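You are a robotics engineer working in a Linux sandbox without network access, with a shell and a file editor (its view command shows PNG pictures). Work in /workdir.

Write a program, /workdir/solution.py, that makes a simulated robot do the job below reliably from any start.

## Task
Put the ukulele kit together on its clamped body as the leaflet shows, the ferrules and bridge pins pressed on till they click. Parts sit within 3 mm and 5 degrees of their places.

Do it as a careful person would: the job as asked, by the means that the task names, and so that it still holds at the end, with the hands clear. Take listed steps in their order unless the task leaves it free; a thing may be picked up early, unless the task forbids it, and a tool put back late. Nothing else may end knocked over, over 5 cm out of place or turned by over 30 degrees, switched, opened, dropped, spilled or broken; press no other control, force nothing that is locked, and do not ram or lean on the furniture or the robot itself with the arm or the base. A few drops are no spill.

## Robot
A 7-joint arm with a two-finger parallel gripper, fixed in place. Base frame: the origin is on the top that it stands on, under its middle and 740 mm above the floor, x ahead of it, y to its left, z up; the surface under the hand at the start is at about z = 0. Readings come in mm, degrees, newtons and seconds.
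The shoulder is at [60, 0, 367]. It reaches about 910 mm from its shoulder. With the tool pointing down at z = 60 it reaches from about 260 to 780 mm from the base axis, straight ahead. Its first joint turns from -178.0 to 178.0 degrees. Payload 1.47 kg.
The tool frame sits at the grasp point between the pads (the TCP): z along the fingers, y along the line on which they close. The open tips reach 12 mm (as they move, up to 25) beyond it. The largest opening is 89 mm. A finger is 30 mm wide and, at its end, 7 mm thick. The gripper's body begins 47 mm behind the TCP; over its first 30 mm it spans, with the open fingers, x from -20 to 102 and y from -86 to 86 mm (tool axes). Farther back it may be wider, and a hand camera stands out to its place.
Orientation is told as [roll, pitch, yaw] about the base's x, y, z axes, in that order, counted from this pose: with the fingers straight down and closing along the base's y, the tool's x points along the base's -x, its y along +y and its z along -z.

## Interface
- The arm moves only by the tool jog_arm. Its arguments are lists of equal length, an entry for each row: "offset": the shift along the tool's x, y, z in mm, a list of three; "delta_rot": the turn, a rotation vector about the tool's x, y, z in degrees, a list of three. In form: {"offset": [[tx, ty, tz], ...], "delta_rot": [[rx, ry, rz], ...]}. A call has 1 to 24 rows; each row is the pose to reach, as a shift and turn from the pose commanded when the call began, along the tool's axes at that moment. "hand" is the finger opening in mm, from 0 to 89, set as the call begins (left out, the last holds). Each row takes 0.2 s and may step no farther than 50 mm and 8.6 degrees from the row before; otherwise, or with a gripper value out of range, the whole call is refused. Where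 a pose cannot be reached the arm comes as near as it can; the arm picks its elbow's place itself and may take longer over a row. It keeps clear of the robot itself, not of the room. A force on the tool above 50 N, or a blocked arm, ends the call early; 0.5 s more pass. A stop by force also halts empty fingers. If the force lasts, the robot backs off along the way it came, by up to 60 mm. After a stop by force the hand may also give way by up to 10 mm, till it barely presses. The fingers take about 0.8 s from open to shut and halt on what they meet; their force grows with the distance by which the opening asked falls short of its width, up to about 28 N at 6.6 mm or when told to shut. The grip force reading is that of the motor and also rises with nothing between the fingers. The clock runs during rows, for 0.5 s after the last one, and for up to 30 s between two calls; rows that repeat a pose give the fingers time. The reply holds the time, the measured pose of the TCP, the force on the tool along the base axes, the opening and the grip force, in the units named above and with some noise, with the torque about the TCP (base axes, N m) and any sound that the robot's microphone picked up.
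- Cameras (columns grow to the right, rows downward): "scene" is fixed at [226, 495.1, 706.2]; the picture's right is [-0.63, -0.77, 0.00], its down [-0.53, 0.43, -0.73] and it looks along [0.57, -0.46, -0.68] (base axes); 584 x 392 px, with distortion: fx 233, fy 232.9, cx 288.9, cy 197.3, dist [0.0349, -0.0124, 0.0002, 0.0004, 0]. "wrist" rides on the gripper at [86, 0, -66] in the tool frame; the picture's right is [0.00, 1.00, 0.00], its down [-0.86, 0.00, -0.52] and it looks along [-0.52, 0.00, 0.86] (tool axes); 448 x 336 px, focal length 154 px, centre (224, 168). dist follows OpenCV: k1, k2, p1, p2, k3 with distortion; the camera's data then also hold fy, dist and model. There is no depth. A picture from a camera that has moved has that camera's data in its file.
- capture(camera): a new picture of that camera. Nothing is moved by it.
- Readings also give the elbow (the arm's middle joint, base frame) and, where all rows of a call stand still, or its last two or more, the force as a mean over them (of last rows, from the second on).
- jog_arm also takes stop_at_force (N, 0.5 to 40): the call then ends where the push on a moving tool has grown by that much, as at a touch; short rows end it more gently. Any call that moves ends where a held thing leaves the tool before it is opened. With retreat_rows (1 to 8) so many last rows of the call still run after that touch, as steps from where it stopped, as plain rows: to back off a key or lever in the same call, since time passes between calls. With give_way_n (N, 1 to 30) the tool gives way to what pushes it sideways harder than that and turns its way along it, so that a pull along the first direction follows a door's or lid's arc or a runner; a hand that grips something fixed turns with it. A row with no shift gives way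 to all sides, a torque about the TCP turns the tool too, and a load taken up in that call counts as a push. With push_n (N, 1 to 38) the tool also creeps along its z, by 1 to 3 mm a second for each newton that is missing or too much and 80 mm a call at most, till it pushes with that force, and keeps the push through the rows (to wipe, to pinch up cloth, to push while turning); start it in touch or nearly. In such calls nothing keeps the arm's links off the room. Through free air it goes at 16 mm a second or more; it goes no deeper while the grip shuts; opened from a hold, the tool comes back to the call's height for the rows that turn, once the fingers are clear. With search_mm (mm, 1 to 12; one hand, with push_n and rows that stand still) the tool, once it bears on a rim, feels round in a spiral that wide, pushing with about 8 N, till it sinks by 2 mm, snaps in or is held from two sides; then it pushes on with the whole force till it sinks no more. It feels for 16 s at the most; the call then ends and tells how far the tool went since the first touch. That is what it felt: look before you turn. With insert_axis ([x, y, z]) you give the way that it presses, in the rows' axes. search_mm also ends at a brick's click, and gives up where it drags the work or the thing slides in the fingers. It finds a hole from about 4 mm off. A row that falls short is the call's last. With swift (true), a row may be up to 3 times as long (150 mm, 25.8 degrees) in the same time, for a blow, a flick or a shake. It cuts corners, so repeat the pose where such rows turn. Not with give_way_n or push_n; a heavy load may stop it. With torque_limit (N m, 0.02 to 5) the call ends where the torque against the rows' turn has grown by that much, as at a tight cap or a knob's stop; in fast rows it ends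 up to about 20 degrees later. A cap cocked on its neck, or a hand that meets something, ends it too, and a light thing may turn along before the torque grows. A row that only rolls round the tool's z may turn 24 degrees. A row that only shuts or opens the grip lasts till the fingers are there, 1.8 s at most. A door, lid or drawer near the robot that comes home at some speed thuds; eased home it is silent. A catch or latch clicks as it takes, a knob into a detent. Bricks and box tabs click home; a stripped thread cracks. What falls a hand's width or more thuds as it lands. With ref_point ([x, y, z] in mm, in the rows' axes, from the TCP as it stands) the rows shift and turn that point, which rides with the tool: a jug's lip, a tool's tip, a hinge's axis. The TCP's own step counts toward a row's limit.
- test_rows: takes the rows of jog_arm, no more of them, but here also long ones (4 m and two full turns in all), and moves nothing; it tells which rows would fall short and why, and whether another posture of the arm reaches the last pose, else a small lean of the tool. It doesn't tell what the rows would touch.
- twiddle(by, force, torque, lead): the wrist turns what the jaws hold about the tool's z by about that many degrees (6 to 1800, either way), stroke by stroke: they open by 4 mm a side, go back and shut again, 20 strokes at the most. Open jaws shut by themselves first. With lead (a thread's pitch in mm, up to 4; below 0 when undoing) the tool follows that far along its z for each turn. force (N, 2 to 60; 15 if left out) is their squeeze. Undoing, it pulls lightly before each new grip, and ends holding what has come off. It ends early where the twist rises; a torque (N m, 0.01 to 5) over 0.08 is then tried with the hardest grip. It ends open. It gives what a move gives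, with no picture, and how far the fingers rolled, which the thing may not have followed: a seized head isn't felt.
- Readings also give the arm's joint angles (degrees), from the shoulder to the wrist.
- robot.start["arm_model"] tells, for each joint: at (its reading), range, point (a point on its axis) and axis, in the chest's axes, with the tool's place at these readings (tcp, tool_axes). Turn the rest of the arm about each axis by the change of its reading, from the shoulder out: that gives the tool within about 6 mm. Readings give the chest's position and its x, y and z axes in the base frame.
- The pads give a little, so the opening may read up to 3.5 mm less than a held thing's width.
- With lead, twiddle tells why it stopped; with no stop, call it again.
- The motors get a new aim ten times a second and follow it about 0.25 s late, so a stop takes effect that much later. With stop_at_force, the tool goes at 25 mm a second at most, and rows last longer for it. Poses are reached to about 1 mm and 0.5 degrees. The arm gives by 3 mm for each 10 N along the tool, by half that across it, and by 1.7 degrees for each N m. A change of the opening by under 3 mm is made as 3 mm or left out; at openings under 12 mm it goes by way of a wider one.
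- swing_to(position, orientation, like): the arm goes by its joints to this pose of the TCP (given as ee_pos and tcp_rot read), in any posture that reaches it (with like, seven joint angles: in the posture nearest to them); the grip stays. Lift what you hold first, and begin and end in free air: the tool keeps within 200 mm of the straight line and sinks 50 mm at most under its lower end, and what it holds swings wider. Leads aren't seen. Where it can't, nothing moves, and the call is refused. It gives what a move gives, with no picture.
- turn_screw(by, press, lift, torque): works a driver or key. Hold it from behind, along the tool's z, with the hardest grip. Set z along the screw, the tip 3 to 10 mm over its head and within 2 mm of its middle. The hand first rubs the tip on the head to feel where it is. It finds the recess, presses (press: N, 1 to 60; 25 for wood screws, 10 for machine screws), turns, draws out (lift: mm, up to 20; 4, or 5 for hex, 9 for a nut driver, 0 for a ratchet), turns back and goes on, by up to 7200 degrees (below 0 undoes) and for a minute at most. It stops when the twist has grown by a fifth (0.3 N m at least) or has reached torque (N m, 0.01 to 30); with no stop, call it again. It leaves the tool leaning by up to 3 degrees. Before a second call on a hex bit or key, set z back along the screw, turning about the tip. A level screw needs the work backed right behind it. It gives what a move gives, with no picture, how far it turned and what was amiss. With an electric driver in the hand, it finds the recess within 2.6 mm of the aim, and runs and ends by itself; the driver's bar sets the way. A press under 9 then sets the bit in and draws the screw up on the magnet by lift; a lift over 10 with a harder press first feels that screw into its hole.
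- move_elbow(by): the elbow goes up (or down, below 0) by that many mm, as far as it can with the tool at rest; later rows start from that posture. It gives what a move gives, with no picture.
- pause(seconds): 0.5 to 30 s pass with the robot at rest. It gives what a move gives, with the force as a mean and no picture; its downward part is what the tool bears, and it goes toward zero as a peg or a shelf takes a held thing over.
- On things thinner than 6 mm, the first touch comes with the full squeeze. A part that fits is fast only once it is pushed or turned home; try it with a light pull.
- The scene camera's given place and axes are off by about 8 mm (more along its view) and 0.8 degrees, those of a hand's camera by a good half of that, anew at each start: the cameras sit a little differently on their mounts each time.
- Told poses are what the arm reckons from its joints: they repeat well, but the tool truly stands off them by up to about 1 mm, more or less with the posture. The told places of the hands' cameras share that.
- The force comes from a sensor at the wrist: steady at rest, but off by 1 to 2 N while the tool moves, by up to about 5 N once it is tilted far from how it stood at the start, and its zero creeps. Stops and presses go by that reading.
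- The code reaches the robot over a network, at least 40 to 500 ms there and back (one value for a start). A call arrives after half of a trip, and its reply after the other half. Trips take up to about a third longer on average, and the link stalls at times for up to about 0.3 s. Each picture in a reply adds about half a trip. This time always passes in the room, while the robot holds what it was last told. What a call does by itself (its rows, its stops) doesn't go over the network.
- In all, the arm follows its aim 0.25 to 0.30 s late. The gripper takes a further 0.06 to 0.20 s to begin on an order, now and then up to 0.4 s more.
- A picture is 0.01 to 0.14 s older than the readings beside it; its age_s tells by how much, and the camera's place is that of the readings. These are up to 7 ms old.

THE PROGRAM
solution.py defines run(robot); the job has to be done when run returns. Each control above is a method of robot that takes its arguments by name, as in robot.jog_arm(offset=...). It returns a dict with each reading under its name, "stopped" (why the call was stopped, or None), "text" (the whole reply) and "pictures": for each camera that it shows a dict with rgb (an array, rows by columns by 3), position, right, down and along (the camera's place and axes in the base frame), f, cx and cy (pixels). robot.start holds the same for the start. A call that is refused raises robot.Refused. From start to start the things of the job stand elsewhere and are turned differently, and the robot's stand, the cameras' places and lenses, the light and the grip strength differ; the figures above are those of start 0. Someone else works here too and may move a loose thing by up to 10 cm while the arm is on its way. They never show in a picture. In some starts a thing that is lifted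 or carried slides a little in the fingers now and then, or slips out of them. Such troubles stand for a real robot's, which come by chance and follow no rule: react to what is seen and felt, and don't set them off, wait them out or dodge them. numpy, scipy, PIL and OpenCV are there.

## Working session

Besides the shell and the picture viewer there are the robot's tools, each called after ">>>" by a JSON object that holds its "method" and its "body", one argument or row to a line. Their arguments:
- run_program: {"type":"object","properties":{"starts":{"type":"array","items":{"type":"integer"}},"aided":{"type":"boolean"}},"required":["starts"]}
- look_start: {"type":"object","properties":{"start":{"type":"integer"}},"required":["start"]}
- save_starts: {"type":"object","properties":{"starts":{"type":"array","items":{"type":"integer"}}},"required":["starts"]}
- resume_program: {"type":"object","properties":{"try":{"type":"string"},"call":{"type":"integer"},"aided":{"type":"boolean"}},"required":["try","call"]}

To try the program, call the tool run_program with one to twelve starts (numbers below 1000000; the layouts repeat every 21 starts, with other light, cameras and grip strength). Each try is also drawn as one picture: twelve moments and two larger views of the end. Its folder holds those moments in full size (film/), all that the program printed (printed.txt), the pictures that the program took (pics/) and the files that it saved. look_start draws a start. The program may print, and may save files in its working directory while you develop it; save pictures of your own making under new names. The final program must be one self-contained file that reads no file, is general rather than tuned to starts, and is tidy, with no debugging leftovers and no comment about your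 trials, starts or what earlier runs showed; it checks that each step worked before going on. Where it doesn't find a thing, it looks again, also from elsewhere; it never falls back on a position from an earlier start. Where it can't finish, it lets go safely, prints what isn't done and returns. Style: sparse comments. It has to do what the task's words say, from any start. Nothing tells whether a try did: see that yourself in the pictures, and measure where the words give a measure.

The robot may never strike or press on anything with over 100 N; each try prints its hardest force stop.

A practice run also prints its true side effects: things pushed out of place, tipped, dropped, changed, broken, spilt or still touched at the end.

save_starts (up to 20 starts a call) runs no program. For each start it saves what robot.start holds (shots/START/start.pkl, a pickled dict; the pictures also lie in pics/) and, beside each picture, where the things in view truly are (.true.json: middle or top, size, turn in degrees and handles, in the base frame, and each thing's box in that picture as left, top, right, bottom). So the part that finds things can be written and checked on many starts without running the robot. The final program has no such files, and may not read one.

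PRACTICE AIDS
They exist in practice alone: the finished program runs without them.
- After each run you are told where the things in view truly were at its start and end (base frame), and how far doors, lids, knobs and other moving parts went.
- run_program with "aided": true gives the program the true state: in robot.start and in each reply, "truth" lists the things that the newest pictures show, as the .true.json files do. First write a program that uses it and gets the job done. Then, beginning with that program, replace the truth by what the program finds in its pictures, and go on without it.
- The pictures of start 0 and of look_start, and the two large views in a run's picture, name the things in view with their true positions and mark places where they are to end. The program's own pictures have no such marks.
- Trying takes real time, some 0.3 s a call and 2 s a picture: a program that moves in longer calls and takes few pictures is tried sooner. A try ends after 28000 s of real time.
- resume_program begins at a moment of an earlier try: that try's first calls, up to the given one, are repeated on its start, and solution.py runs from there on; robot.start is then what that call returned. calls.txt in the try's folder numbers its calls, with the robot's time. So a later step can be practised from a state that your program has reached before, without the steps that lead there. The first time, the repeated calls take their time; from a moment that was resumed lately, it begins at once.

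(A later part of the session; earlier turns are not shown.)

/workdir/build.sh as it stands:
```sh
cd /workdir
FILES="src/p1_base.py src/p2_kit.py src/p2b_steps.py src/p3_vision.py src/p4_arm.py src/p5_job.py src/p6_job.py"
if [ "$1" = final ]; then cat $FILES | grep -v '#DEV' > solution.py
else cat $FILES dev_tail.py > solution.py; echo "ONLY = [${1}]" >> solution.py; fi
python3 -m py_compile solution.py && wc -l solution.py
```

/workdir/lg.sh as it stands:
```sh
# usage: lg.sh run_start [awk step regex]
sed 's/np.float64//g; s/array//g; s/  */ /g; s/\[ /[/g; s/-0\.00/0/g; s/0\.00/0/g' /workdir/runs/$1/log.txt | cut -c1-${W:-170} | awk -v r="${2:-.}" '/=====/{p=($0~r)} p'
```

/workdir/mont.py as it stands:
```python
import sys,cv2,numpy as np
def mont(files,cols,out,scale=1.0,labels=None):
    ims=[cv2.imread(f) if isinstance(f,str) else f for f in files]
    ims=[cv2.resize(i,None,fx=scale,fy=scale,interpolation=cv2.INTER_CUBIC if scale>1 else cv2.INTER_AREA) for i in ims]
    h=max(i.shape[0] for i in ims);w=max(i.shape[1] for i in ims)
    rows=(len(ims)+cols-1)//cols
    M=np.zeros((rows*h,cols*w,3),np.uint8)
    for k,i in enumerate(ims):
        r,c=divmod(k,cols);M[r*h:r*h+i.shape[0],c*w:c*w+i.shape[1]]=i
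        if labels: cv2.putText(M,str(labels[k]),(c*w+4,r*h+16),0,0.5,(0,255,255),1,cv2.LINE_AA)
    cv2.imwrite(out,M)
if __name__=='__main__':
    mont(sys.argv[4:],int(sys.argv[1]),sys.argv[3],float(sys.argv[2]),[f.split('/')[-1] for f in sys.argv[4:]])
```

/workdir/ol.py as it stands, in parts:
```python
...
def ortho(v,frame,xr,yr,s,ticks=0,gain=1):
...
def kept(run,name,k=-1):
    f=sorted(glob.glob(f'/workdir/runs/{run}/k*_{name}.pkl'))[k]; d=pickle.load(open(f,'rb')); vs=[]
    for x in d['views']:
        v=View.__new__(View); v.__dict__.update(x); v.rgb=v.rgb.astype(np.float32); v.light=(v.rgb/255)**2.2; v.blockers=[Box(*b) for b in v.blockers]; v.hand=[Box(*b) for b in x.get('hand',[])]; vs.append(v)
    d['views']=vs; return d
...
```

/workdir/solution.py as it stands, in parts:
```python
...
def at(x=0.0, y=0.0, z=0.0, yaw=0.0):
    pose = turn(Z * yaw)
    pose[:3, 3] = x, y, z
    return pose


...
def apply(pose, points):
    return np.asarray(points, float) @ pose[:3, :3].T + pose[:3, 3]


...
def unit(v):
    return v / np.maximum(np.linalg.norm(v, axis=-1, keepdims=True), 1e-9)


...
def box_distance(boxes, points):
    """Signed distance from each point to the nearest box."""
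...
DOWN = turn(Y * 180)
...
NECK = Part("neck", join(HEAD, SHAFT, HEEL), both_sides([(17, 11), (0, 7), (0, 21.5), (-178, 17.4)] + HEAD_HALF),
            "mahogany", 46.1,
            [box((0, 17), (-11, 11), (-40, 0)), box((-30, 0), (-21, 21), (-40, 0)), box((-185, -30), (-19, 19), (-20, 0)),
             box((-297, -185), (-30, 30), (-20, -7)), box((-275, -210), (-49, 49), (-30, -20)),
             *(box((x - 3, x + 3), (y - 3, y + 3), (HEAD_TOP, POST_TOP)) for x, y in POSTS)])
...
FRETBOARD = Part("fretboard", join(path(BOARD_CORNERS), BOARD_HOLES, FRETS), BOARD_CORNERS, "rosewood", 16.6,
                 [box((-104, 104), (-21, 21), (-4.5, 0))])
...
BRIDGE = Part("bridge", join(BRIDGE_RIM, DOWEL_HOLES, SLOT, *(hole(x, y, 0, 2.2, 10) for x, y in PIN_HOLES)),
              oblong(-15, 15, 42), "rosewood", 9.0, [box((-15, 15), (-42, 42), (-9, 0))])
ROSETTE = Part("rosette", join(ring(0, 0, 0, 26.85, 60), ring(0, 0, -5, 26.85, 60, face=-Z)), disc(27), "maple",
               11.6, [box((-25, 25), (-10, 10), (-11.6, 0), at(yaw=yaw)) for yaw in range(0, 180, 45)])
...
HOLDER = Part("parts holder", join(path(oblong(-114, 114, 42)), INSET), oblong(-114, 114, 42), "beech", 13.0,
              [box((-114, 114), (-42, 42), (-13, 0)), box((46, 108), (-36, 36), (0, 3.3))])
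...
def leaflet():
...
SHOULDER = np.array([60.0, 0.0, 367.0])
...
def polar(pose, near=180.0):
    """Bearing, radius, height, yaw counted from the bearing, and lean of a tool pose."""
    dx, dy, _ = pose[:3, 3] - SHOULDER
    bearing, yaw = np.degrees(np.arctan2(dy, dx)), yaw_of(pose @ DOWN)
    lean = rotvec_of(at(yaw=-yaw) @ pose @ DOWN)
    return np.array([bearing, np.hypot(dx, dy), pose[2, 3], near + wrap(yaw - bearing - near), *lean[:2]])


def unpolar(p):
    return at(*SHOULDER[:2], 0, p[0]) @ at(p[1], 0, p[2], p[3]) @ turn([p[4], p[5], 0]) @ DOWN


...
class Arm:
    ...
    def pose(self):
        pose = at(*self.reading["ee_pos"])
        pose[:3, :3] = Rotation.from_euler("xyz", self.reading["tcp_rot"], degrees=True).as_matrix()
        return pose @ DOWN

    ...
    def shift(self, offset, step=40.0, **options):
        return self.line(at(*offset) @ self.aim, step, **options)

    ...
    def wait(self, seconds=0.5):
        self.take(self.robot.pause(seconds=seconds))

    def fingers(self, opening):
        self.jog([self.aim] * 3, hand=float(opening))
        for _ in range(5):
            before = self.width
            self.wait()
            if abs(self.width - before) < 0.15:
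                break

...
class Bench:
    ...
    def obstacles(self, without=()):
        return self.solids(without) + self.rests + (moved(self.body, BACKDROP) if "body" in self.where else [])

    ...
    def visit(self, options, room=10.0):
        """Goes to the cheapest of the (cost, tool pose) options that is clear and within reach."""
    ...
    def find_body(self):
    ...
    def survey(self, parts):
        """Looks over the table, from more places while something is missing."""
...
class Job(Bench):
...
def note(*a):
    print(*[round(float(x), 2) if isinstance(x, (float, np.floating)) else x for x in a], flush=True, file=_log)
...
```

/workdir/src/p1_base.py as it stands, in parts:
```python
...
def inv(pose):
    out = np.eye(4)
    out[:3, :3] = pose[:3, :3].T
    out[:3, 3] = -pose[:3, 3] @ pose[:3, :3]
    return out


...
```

View /workdir/v/a.png

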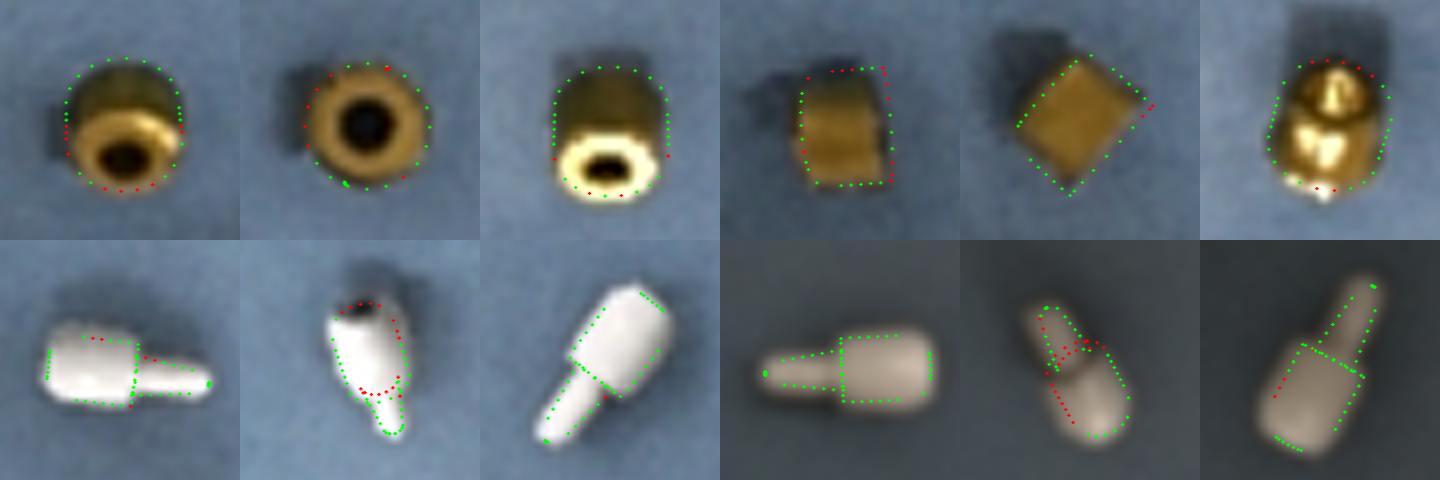

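```bash
cd /workdir && cp t2.py t_lathe.py && cat > exp1.py <<'E'
def run(robot):
    job, steps = Job(robot), leaflet()
    arm = job.arm
    job.find_body()
    job.survey([NECK, FRETBOARD, BRIDGE, ROSETTE, HOLDER])
    def raw(offset, n=3):
        o = (np.array(offset, float) @ arm.pose[:3, :3]).tolist()
        arm.reading = robot.jog_arm(offset=[o] * n, delta_rot=[[0, 0, 0]] * n)
    arm.fingers(0)
    grid = apply(job.body, [(x, y, -65) for x in range(-520, 421, 10) for y in range(-230, 171, 10)])
    rad = np.hypot(*(grid - SHOULDER)[:, :2].T); bear = np.degrees(np.arctan2(grid[:, 1], grid[:, 0] - 60))
    room = box_distance(job.obstacles(), grid + 8 * Z) * (np.abs(bear) < 80)
    for r, spot in [(r, None) for r in (260, 350, 450, 560, 660)] + [(0, apply(job.body, (x, 45, 0))) for x in (130, 60, -40)]:
        if spot is None:
            k = np.argmax(np.where(abs(rad - r) < 12, room, -1)); spot = grid[k]
            if room[k] < 45: continue
        p = polar(at(*spot) @ DOWN); p[2:] = spot[2] + 45, 180, 0, 0
        try:
            if not job.visit([(0, unpolar(p))], 5): continue
        except Trouble: continue
        arm.shift((0, 0, -25), 1, stop_at_force=2); arm.wait(); arm.shift((0, 0, 1)); arm.wait()
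        f0, p0, total = arm.force, arm.pose, np.zeros(3)
        R = at(yaw=p[0])[:3, :3]
        note("compliance", p[:3].round(), np.round(arm.reading["joint angles"]))
        for i in range(10):
            f = arm.force - f0
            step = np.r_[f[:2] * 0.3, -np.clip((22 - f[2]) * 0.3, -2, 2)]; total += step
            raw(step); arm.wait()
            note(" ", total @ R, (arm.pose - p0)[:3, 3] @ R, (arm.force - f0) @ R)
        raw(-total); raw((0, 0, 30)); arm.aim = arm.pose
    job.visit([(0, unpolar([b, 640, 330, 180, 0, 0])) for b in (-60, -45, 45, 60)], 5)
    u = unit((arm.pose[:3, 3] - SHOULDER) * (1, 1, 0)); p0 = arm.pose[:3, 3]
    for d in (30, 30, 30, 30, 0, -10, -10, -10, -40):
        raw(u * d); note("reach", d, (arm.pose[:3, 3] - p0) @ u, arm.reading["stopped"], [l for l in arm.reading["text"].splitlines() if not l.split(":")[0] in arm.reading])
E
sh build.sh && cat exp1.py >> solution.py
```

```text
1311 solution.py
```

>>> {"method": "run_program", "body": {
  "starts": [8,5]
}}

```text
start 8: the program ran to its end; ended at 223 s after 151 calls; force stops 0; side effects: none; picture: runs/017_start8/film.png
truly, at the start (base frame, mm): ukulele neck middle [395.0, 526.0, 31.0], turned -92.0 degrees; fretboard middle [127.0, 379.0, 15.0], turned -94.0 degrees; bridge middle [143.0, 561.0, 5.0], turned -30.0 degrees; carved rosette middle [230.0, 633.0, 6.0], turned -124.0 degrees; bone nut middle [454.0, -109.0, 18.0], turned -4.0 degrees; bone saddle middle [492.0, -111.0, 19.0], turned -4.0 degrees; brass ferrule middle [380.0, -83.0, 18.0], turned -94.0 degrees; brass ferrule middle [377.0, -123.0, 18.0], turned -94.0 degrees; brass ferrule middle [415.0, -86.0, 18.0], turned -94.0 degrees; brass ferrule middle [413.0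, -126.0, 18.0], turned -94.0 degrees; neck rest middle [395.0, 523.0, 14.0], turned -92.0 degrees
truly, at the end (base frame, mm): ukulele neck middle [395.0, 526.0, 31.0], turned -92.0 degrees; fretboard middle [127.0, 379.0, 15.0], turned -94.0 degrees; bridge middle [143.0, 561.0, 5.0], turned -30.0 degrees; carved rosette middle [230.0, 633.0, 6.0], turned -124.0 degrees; bone nut middle [454.0, -109.0, 18.0], turned -4.0 degrees; bone saddle middle [492.0, -111.0, 19.0], turned -4.0 degrees; brass ferrule middle [380.0, -83.0, 18.0], turned -94.0 degrees; brass ferrule middle [377.0, -123.0, 18.0], turned -94.0 degrees; brass ferrule middle [415.0, -86.0, 18.0], turned -94.0 degrees; brass ferrule middle [413.0, -126.0, 18.0], turned -94.0 degrees; mug middle [620.0, -290.0, 48.0], turned 0.0 degrees

start 5: the program ran to its end; ended at 320 s after 222 calls; force stops 0; side effects: none; picture: runs/017_start5/film.png
truly, at the start (base frame, mm): ukulele neck middle [646.0, -381.0, 31.0], turned 178.0 degrees; fretboard middle [472.0, -101.0, 15.0], turned 172.0 degrees; bridge middle [718.0, -85.0, 5.0], turned -53.0 degrees; carved rosette middle [670.0, -182.0, 6.0], turned -151.0 degrees; bone nut middle [69.0, -389.0, 18.0], turned -89.0 degrees; bone saddle middle [70.0, -427.0, 19.0], turned -89.0 degrees; brass ferrule middle [89.0, -313.0, 18.0], turned -179.0 degrees; brass ferrule middle [89.0, -349.0, 18.0], turned -179.0 degrees; brass ferrule middle [49.0, -349.0, 18.0], turned -179.0 degrees; fretboard rest middle [473.0, -101.0, 6.0], turned 172.0 degrees
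truly, at the end (base frame, mm): ukulele neck middle [646.0, -381.0, 31.0], turned 178.0 degrees; fretboard middle [472.0, -101.0, 15.0], turned 172.0 degrees; bridge middle [718.0, -85.0, 5.0], turned -53.0 degrees; carved rosette middle [670.0, -182.0, 6.0], turned -151.0 degrees; bone nut middle [69.0, -389.0, 18.0], turned -89.0 degrees; bone saddle middle [70.0, -427.0, 19.0], turned -89.0 degrees; leaflet middle [490.0, -561.0, 133.0], turned 178.0 degrees
```

```bash
cd /workdir && f() { sed 's/np.float64//g; s/  */ /g; s/\[ /[/g; s/-0\.00/0/g; s/0\.00/0/g' runs/$1/log.txt; }; for s in 8 5; do f 017_start$s | grep -A10 '^compliance' | awk '/^compliance/{printf "\n%s ", $0; n=0; next} {n++; if(n==10) printf "%s", $0}' | cut -c1-170; done; f 017_start8 | grep ^reach | cut -c1-260
```

```text
compliance [69.00 657.00 46.00] [75.00 62.00 -8.00 73.00 11.00 45.00 -6.00]  [-7.38 0.18 -16.23] [-0.28 -0.11 -1.00] [-0.07 0.19 19.00]
compliance [3.00 252.00 111.00] [3.00 -3.00 0 173.00 -1.00 10 0]  [-5.64 0.06 -8.91] [-0.49 0.13 -1.00] [-0.14 -0.69 22.10]
compliance [18.00 265.00 111.00] [13.00 0 5.00 170 1.00 11.00 0]  [-4.57 -0.25 -9.65] [-0.32 0 -1.40] [-1.55 -1.80 25.10]
compliance [36.00 313.00 111.00] [22.00 6.00 12.00 161.00 -6.00 14.00 4.00]  [-5.30 0.21 -9.59] [-0.08 0.06 -1.10] [1.41 0.58 19.60]

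compliance [-24.00 251.00 46.00] [-25.00 21.00 2.00 168.00 5.00 -9.00 -4.00]  [-3.19 0.10 -8.61] [0.04 -0.09 -1.10] [-0.62 0.16 21.40]
compliance [-27.00 358.00 46.00] [-24.00 26.00 -1.00 149.00 6.00 5.00 -5.00]  [-5.21 -0.13 -10.43] [-0.09 -0.04 -1.10] [0.18 -0.58 21.10]
compliance [-25.00 452.00 46.00] [-21.00 34.00 -3.00 130 5.00 16.00 -3.00]  [-6.13 -0.26 -12.82] [-0.40 -0.08 -1.30] [-1.31 -0.50 23.00]
compliance [-6.00 563.00 46.00] [-8.00 47.00 2.00 104.00 -2.00 30 1.00]  [-7.25 0.14 -15.09] [0 0 -0.90] [-1.44 -0.65 21.10]
compliance [-64.00 373.00 111.00] [-42.00 14.00 -20 149.00 15.00 18.00 -11.00]  [-6.01 -0.18 -11.03] [-0.36 -0.05 -0.80] [-0.49 -0.32 22.50]
compliance [-55.00 408.00 111.00] [-37.00 18.00 -16.00 141.00 14.00 22.00 -10]  [-5.31 -0.46 -11.78] [-0.03 -0.22 -1.00] [-0.70 -0.49 22.50]
compliance [-45.00 472.00 111.00] [-32.00 26.00 -13.00 128.00 12.00 27.00 -8.00]  [-6.13 -0.27 -12.94] [-0.28 0 -0.90] [0.21 0.92 20.80]
reach 30 30.34 None []
reach 30 51.04 None []
reach 30 50.77 None []
reach 30 51.66 None []
reach 0 51.66 None []
reach -10 41.02 None []
reach -10 31.25 None []
reach -10 21.47 None []
reach -40 -18.75 None []
```

```bash
cd /workdir
cat > t2.py <<'E'
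from ol import *
from t_lathe import lathe
import re
def cases(part):
    out=[]
    for f in sorted(glob.glob(f'runs/014*/k*_{part}*_hand.pkl')):
        out.append(f)
    seen={}; res=[]
    for f in out:
        run=f.split('/')[1]; name=f.split('/')[2][5:-4]; k=seen[run,name]=seen.get((run,name),-1)+1
        if k>1: continue
        d=kept(run,name,k); v=d['views'][0]; v.blockers=v.hand
        res.append((run[-1]+name[-6]+str(k),v,kept(run,name,0)['before']))
    return res
if __name__=='__main__':
    rows=[]
    for part,size in (('bridgepin',(26,34)),('ferrule',(26,34))):
        cs=cases(part); print(len(cs)); ims=[]
        for n,v,h in cs[1::4][:9] if part=='bridgepin' else cs[::4][:9]:
            c=apply(h,(0,0,-9 if part=='bridgepin' else -4.5)); sight=unit(c-apply(inv(v.tool),v.pose[:3,3]))
            fr=np.eye(4); fr[:3,0]=Y; fr[:3,1]=np.cross(Y,sight); fr[:3,3]=c
            im=ortho(v,v.tool@fr,(-10,10),(-13,13),8,0,1.5)
            for z,col in ((0,(0,0,255)),(-9.5 if part=='bridgepin' else -9,(0,255,0)),(-18.5,(0,0,255)))[:3 if part=='bridgepin' else 2]:
                p=apply(h,(0,0,z)); e=apply(inv(v.tool),v.pose[:3,3]); q=e+(p-e)*((c-e)@sight)/((p-e)@sight)-c
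                cv2.circle(im,(int((q@fr[:3,0]+10)*8),int((13-q@fr[:3,1])*8)),1,col,-1)
            ims.append(im)
        rows.append(np.hstack(ims))
    cv2.imwrite('v/a.png',np.vstack(rows))
E
python3 t2.py && cp t2.py t_hand.py
```

```text
48
37
```

```bash
cd /workdir && ls && cat build.sh && wc -l src/*
```

```text
__pycache__
ba.py
body18.pkl
build.sh
dev_survey.py
dev_tail.py
exp1.py
f1.py
f2.py
f3.py
jig0.pkl
kin.py
lg.sh
lib0.py
lib1.py
meas.py
mont.py
neck18.pkl
off.py
ol.py
pics
res.pkl
runs
sc.py
shots
solution.py
src
start0
t1.py
t2.py
t_hand.py
t_lathe.py
v
vis.py
cd /workdir
FILES="src/p1_base.py src/p2_kit.py src/p2b_steps.py src/p3_vision.py src/p4_arm.py src/p5_job.py src/p6_job.py"
if [ "$1" = final ]; then cat $FILES | grep -v '#DEV' > solution.py
else cat $FILES dev_tail.py > solution.py; echo "ONLY = [${1}]" >> solution.py; fi
python3 -m py_compile solution.py && wc -l solution.py
  139 src/p1_base.py
  179 src/p2_kit.py
   52 src/p2b_steps.py
  233 src/p3_vision.py
  246 src/p4_arm.py
  167 src/p5_job.py
  275 src/p6_job.py
 1291 total
```

```bash
cd /workdir && cat src/p1_base.py src/p2_kit.py src/p2b_steps.py
```

```text
"""Assembles the soprano ukulele kit in the leaflet's order.

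Lengths are in mm and angles in degrees. A pose is a 4 x 4 matrix. Every part has its origin on its
top face. The body's origin is the middle of the sound hole, with x towards the tail.
"""
import itertools
from collections import namedtuple

import cv2
import numpy as np
from scipy.interpolate import CubicSpline
from scipy.ndimage import gaussian_filter1d
from scipy.spatial.transform import Rotation

X, Y, Z = np.eye(3)


class Trouble(Exception):
    """A step cannot go on as planned."""


class Dropped(Trouble):
    """The held part has left the fingers."""


# ---------------------------------------------------------------- poses

def at(x=0.0, y=0.0, z=0.0, yaw=0.0):
    pose = turn(Z * yaw)
    pose[:3, 3] = x, y, z
    return pose


def turn(rotvec):
    pose = np.eye(4)
    pose[:3, :3] = cv2.Rodrigues(np.radians(np.asarray(rotvec, float)))[0]
    return pose


def twist(six):
    return at(*six[:3]) @ turn(six[3:6])


def inv(pose):
    out = np.eye(4)
    out[:3, :3] = pose[:3, :3].T
    out[:3, 3] = -pose[:3, 3] @ pose[:3, :3]
    return out


def apply(pose, points):
    return np.asarray(points, float) @ pose[:3, :3].T + pose[:3, 3]


def rotvec_of(pose):
    return Rotation.from_matrix(pose[:3, :3]).as_rotvec(degrees=True)


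def yaw_of(pose):
    return np.degrees(np.arctan2(pose[1, 0] - pose[0, 1], pose[0, 0] + pose[1, 1]))


def tilt_of(pose):
    return np.degrees(np.arccos(np.clip(pose[2, 2], -1, 1)))


def levelled(pose):
    return at(*pose[:3, 3], yaw_of(pose))


def gap(a, b):
    """Distance and angle between two poses."""
    step = inv(a) @ b
    return np.linalg.norm(step[:3, 3]), np.linalg.norm(rotvec_of(step))


def wrap(angle):
    return (angle + 180) % 360 - 180


def unit(v):
    return v / np.maximum(np.linalg.norm(v, axis=-1, keepdims=True), 1e-9)


def ramp(value, low, high):
    return np.clip((value - low) / (high - low), 0, 1)


Box = namedtuple("Box", "pose half")


def box(x, y, z, pose=np.eye(4)):
    spans = np.array([x, y, z], float)
    return Box(pose @ at(*spans.mean(1)), np.abs(spans[:, 1] - spans[:, 0]) / 2)


def moved(pose, boxes):
    return [Box(pose @ b.pose, b.half) for b in boxes]


def box_distance(boxes, points):
    """Signed distance from each point to the nearest box."""
    nearest = np.full(len(points), np.inf)
    for b in boxes:
        out = np.abs((points - b.pose[:3, 3]) @ b.pose[:3, :3]) - b.half
        nearest = np.minimum(nearest, np.linalg.norm(np.maximum(out, 0), axis=1) + np.minimum(out.max(1), 0))
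    return nearest


def hidden_by(boxes, eye, points):
    hidden = np.zeros(len(points), bool)
    for b in boxes:
        start = apply(inv(b.pose), eye)
        way = apply(inv(b.pose), points) - start + 1e-9
        near, far = (-b.half - start) / way, (b.half - start) / way
        enter, leave = np.minimum(near, far).max(1), np.maximum(near, far).min(1)
        hidden |= (enter < leave) & (enter < 1) & (leave > 0)
    return hidden


# ---------------------------------------------------------------- the gripper

DOWN = turn(Y * 180)


def tip_depth(opening):
    """How far the fingertips reach beyond the TCP."""
    return np.interp(opening, [0, 8, 20, 30, 40, 60, 75, 89], [24.7, 25.2, 25.5, 25.2, 24.3, 21.0, 17.2, 12.3])


def hand_boxes(opening, grow=0.0):
    tip, half = tip_depth(opening), opening / 2
    boxes = [box((-40, 40), (-56, 56), (-150, -47))]
    for side in (1, -1):
        boxes += [box((-15, 15), (side * half, side * (half + 7)), (tip - 22, tip)),
                  box((-15, 15), (side * half, side * (half + 12)), (tip - 40, tip - 22)),
                  box((-18, 18), (side * half, side * (half + 37)), (tip - 75, tip - 40))]
    return [Box(b.pose, b.half + grow) for b in boxes]


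# ---------------------------------------------------------------- edge models of the kit

EITHER, DARKER, LIGHTER = 0, 1, -1
# An edge sample lies between a face and a wall. It shows where just one of them is turned to the
# camera; a rim shows whenever its face does. A radius makes it the flank of a cylinder.
EDGE = np.dtype([("point", float, 3), ("along", float, 3), ("face", float, 3), ("wall", float, 3),
                 ("beyond", int), ("rim", bool), ("radius", float)])


def edges(point, along, wall, face=Z, beyond=EITHER, rim=False, radius=0.0):
    out = np.zeros(len(point), EDGE)
    for name, value in zip(EDGE.names, (point, along, face, wall, beyond, rim, radius)):
        out[name] = value
    return out


def join(*groups):
    return np.concatenate(groups)


def mirrored(*groups):
    half = join(*groups)
    other = half.copy()
    for name in ("point", "along", "face", "wall"):
        other[name][:, 1] *= -1
    return join(half, other)


def placed(pose, group):
    out = group.copy()
    out["point"] = apply(pose, group["point"])
    for name in ("along", "face", "wall"):
        out[name] = group[name] @ pose[:3, :3].T
    return out


def line(a, b, step):
    a, b = np.array(a, float), np.array(b, float)
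    length = np.linalg.norm(b - a)
    end = min(0.3, 1.5 / length)
    return a + np.outer(np.linspace(end, 1 - end, max(2, int(length / step))), b - a)


def path(corners, z=0.0, step=3.0, **kind):
    """Level edges with the part on their left."""
    out = []
    for a, b in zip(corners, corners[1:]):
        along = unit(np.array([b[0] - a[0], b[1] - a[1], 0.0]))
        out.append(edges(line((*a, z), (*b, z), step), along, np.cross(along, Z), **kind))
    return join(*out)


def oblong(x0, x1, half):
    return [(x0, -half), (x1, -half), (x1, half), (x0, half), (x0, -half)]


def disc(radius, count=24):
    angle = np.linspace(0, 2 * np.pi, count + 1)
    return radius * np.c_[np.cos(angle), np.sin(angle)]


def ring(x, y, z, radius, count, inward=False, **kind):
    out = np.c_[disc(1, count)[:-1], np.zeros(count)]
    return edges(out * radius + (x, y, z), np.cross(Z, out), -out if inward else out, **kind)


def hole(x, y, z, radius, count=12):
    return ring(x, y, z, radius, count, inward=True, beyond=DARKER, rim=True)


def flanks(x, y, heights, radius, **kind):
    points = [(x, y, z) for z in heights]
    return join(*(edges(points, Z, X, radius=side * radius, **kind) for side in (1, -1)))


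def peg(x, y, heights, radius, count=12, **kind):
    low, high = heights
    return join(ring(x, y, high, radius, count, **kind), ring(x, y, low, radius, count, face=-Z, **kind),
                flanks(x, y, np.linspace(low, high, 6)[1:-1], radius, **kind))


def block(half_x, half_y, height, step, **kind):
    corners = oblong(-half_x, half_x, half_y)
    uprights = [edges(line((x, y, 0), (x, y, -height), step), Z, np.sign(y) * Y, face=np.sign(x) * X, **kind)
                for x, y in corners[:4]]
    return join(path(corners, 0, step, **kind), path(corners, -height, step, face=-Z, **kind), *uprights)


def body_outline():
    """Half of the soundboard's outline, from the tail to the mortise."""
    angles = [0, 8, 16, 25, 33, 41, 50, 60, 72, 85, 100, 115, 128, 138, 146, 153, 160, 167, 174, 180]
    radii = [117.4, 118.2, 119.9, 121.8, 121.5, 118.1, 110.0, 97.7, 79.8, 64.0, 55.6, 56.9, 68.3, 91.9,
             109.1, 117.2, 120.0, 120.1, 119.4, 118.9]
    angle = np.arange(0.5, 174, 1.5)
    radius = CubicSpline(angles, radii, bc_type="clamped")(angle)
    return np.c_[47 + radius * np.cos(np.radians(angle)), radius * np.sin(np.radians(angle))]


def both_sides(half):
    return np.r_[half, np.array(half)[::-1] * (1, -1)]


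def body_edges():
    points = np.pad(body_outline(), ((0, 0), (0, 1)))
    along = unit(np.gradient(points, axis=0))
    return mirrored(edges(points, along, np.cross(along, Z), beyond=DARKER, rim=True))


# outline: footprint for the coarse search; tone: its colour; lies_at: height of the origin at rest.
Part = namedtuple("Part", "name edges outline tone lies_at boxes")

MORTISE = mirrored(path([(-72.5, 7.42), (-55.02, 11.46), (-55.02, 0)], step=2, beyond=DARKER, rim=True))
SOUND_HOLE = hole(0, 0, 0, 22.9, 40)
BODY_DOWELS = join(*(flanks(107.1, y, np.arange(1, 6, 0.7), 2.5) for y in (34, -34)))
BODY = Part("body", join(body_edges(), MORTISE, SOUND_HOLE), both_sides(body_outline()), "spruce", 65.7,
            [box((-72, 50), (-65, 65), (-66, 0)), box((50, 165), (-87, 87), (-66, 0)),
             box((0, 45), (-95, 95), (-66, -15)), box((-385, -72), (-42, 42), (-66, -57)),
             box((-372, -350), (-32, 32), (-66, -18))])

POSTS = [(x, y) for x in (-263.6, -221.5) for y in (17.1, -17.1)]
HEAD_TOP, POST_TOP = -7.0, 8.2
HEAD_HALF = [(-185, 19), (-197.3, 28), (-287.5, 31), (-296.5, 23), (-296.5, 0)]
HEAD = join(mirrored(path(HEAD_HALF, HEAD_TOP, 2.5)),
            *(ring(x, y, POST_TOP, 2.25, 10, beyond=DARKER, rim=True) for x, y in POSTS))
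SHAFT = join(mirrored(path([(0, 21.5), (-178, 17.4)])),
             *(peg(x, 0, (0, 3), 2.45, 16, beyond=DARKER) for x in (-26.3, -126.3)))
HEEL = mirrored(path([(17, 0), (17, 11), (0, 7), (0, 21.5)], step=2))
NECK = Part("neck", join(HEAD, SHAFT, HEEL), both_sides([(17, 11), (0, 7), (0, 21.5), (-178, 17.4)] + HEAD_HALF),
            "mahogany", 46.1,
            [box((0, 17), (-11, 11), (-40, 0)), box((-30, 0), (-21, 21), (-40, 0)), box((-185, -30), (-19, 19), (-20, 0)),
             box((-297, -185), (-30, 30), (-20, -7)), box((-275, -210), (-49, 49), (-30, -20)),
             *(box((x - 3, x + 3), (y - 3, y + 3), (HEAD_TOP, POST_TOP)) for x, y in POSTS)])

BOARD_CORNERS = [(-104.5, -17.5), (104.5, -22.4), (104.5, 22.4), (-104.5, 17.5), (-104.5, -17.5)]
BOARD_HOLES = join(hole(-58.6, 0, 0, 2.65, 16), hole(41.4, 0, 0, 2.65, 16))
FRETS = join(*(path([(x + 0.7 * side, -15 * side), (x + 0.7 * side, 15 * side)], 0.9, 6, beyond=DARKER, rim=True)
               for x in 240.5 - 345 * 2 ** (-np.arange(1, 16) / 12) for side in (1, -1)))
FRETBOARD = Part("fretboard", join(path(BOARD_CORNERS), BOARD_HOLES, FRETS), BOARD_CORNERS, "rosewood", 16.6,
                 [box((-104, 104), (-21, 21), (-4.5, 0))])

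PIN_HOLES = [(7.0, y) for y in (21, 7, -7, -21)]
SLOT = path(oblong(-9.35, -5.6, 27.5)[::-1], step=2.5, beyond=DARKER, rim=True)
DOWEL_HOLES = join(hole(0, 34, 0, 2.77), hole(0, -34, 0, 2.77))
BRIDGE_RIM = path(oblong(-15, 15, 42))
BRIDGE = Part("bridge", join(BRIDGE_RIM, DOWEL_HOLES, SLOT, *(hole(x, y, 0, 2.2, 10) for x, y in PIN_HOLES)),
              oblong(-15, 15, 42), "rosewood", 9.0, [box((-15, 15), (-42, 42), (-9, 0))])

ROSETTE = Part("rosette", join(ring(0, 0, 0, 26.85, 60), ring(0, 0, -5, 26.85, 60, face=-Z)), disc(27), "maple",
               11.6, [box((-25, 25), (-10, 10), (-11.6, 0), at(yaw=yaw)) for yaw in range(0, 180, 45)])

NUT = Part("nut", block(2.95, 17.45, 10.2, 1.5), oblong(-3, 3, 17.5), "bone", 10.2,
           [box((-3, 3), (-17.5, 17.5), (-10.2, 0))])
SADDLE = Part("saddle", block(1.5, 26.9, 12, 1.5), oblong(-1.5, 1.5, 27), "bone", 12.0,
              [box((-1.5, 1.5), (-27, 27), (-12, 0))])
FERRULE = Part("ferrule", join(hole(0, 0, 0, 3.28, 20), ring(0, 0, 0, 5.1, 16), ring(0, 0, -9, 6.6, 20, face=-Z),
                               flanks(0, 0, (-4, -5.5, -7), 6.5)),
               disc(7), "brass", 9.0, [box((-6, 6), (-6, 6), (-9, 0))])
PIN = Part("bridge pin", join(hole(0, 0, 0, 1.55, 12), ring(0, 0, 0, 3.1, 12), flanks(0, 0, (-2, -4, -6, -8), 3.9),
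                              flanks(0, 0, (-14, -15, -16), 2), ring(0, 0, -18.5, 1.2, 10, face=-Z)),
           disc(4), "bone", 18.5, [box((-4, 4), (-4, 4), (-9.5, 0)), box((-1.5, 1.5), (-1.5, 1.5), (-18.5, -9.5))])

INSET = path(oblong(46, 108, 36), 3.3, beyond=LIGHTER)
HOLDER = Part("parts holder", join(path(oblong(-114, 114, 42)), INSET), oblong(-114, 114, 42), "beech", 13.0,
              [box((-114, 114), (-42, 42), (-13, 0)), box((46, 108), (-36, 36), (0, 3.3))])
IN_HOLDER = {"ferrule": [at(x, y, 9.1) for x in (-18, 18) for y in (20, -20)],
             "bridge pin": [at(x, y, 10.3) for x in (-58, -94) for y in (20, -20)],
             "nut": [at(58, 0, 10.2)], "saddle": [at(96, 0, 12)]}
# The neck and the fretboard lie on rests, which stay behind.
RESTS = {"neck": [box((-305, 22), (-25, 25), (-46, -40)), box((-305, -255), (-25, 25), (-40, -18))],
         "fretboard": [box((-75, 75), (-16, 16), (-16.6, -4.6))]}


def middle_of(part):
    return np.r_[(np.min(part.outline, 0) + np.max(part.outline, 0)) / 2, 0]


def length_of(part):
    return np.ptp(part.outline, axis=0).max()


# ---------------------------------------------------------------- the leaflet's steps

# The pads meet the part at x, y and reach depth below its top. The camera is on the side of yaw,
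# and the pads' middle lies aside of the part in that direction.
Grip = namedtuple("Grip", "x y depth yaw width aside cost", defaults=(0, 0))
# The part is the same again after a turn of symmetry. Its seat is told in the frame of its base,
# where the socket's edges show it. It meets the base at entry above the seat and goes in under push.
# peek is the tool's shift that bares the socket. With presses the fingertips push it home.
Step = namedtuple("Step", "name part symmetry grips base seat socket entry peek presses push clicks",
                  defaults=(8, False))


def both_ways(x, y, depth, yaw, width, cost=0):
    return [Grip(x, y, depth, yaw + half, width, 0, cost) for half in (0, 180)]


def leaflet():
    all_round = range(0, 360, 30)
    steps = [Step("neck", NECK, 360, [Grip(-105, 0, 12, 0, 38.7), Grip(-105, 0, 12, 180, 38.7, 0, 6)],
                  "body", at(-72.6), BODY.edges, 40, (40, 55), both_ways(-4, 0, 0, 0, 0))]
    for k, (x, y) in enumerate(POSTS):
        steps.append(Step(f"ferrule {k + 1}", FERRULE, 15, [Grip(0, 0, 6.8, yaw, 13.6) for yaw in all_round],
                          "neck", at(x, y, HEAD_TOP + 9), HEAD, POST_TOP - HEAD_TOP, (-60, 0),
                          [Grip(0, 0, 0, yaw, 9) for yaw in all_round], 6, True))
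    steps += [
        Step("fretboard", FRETBOARD, 360, both_ways(-8.6, 0, 3.7, 0, 40), "neck", at(-67.7, 0, 4.5), NECK.edges,
             4.5, (0, 50), both_ways(-8.6, 0, -1.2, 0, 0)),
        Step("nut", NUT, 180, both_ways(0, 0, 4.5, 90, 5.9), "fretboard", at(-107.7, 0, 5.7), FRETBOARD.edges,
             4.5, (-60, 0), both_ways(0, 0, 0, 90, 0)),
        Step("rosette", ROSETTE, 30, both_ways(0, 0, 4, 0, 53.8), "body", at(0, 0, 5), BODY.edges, 6.6, (-70, 0),
             both_ways(0, 0, 0, 0, 0)),
        Step("bridge", BRIDGE, 360, both_ways(0, 0, 7.5, 90, 29.5) + both_ways(0, 0, 7.5, 0, 84, 3), "body",
             at(107.1, 0, 9), join(BODY.edges, BODY_DOWELS), 8, (0, 40), both_ways(0, 0, 0, 90, 0))]
    for k, (x, y) in enumerate(PIN_HOLES):
        grips = [Grip(0, 0, 7, 90, 8.5, -9), Grip(0, 0, 7, 270, 8.5, 9)]
        steps.append(Step(f"bridge pin {k + 1}", PIN, 15, grips, "bridge", at(x, y, 9.5), BRIDGE.edges, 9, (-60, 0),
                          [grip._replace(depth=0, width=0) for grip in grips], 11, True))
    steps.append(Step("saddle", SADDLE, 180, [Grip(0, 0, 5.3, 0, 53.8, -5), Grip(0, 0, 5.3, 180, 53.8, 5)], "bridge",
                      at(-7.47, 0, 6.5), BRIDGE.edges, 5.5, (-60, 0), both_ways(-2, 0, 0, 90, 0)))
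    return steps


def tool_for(grip, lean=0.0):
    """The tool's pose in the part's frame. Leaning, the pads take it near their lower corner."""
    tool = at(yaw=grip.yaw + 180) @ turn(Y * lean) @ DOWN
    tip = tip_depth(grip.width)
    along = -grip.aside if grip.aside else -np.clip(0.6 * lean, -9, 9)
    tool[:3, 3] = np.array([grip.x, grip.y, 0]) - apply(tool, (along, 0, tip))
    tool[2, 3] -= grip.depth + apply(tool, [(15, 0, tip), (-15, 0, tip)])[:, 2].min()
    return tool
```

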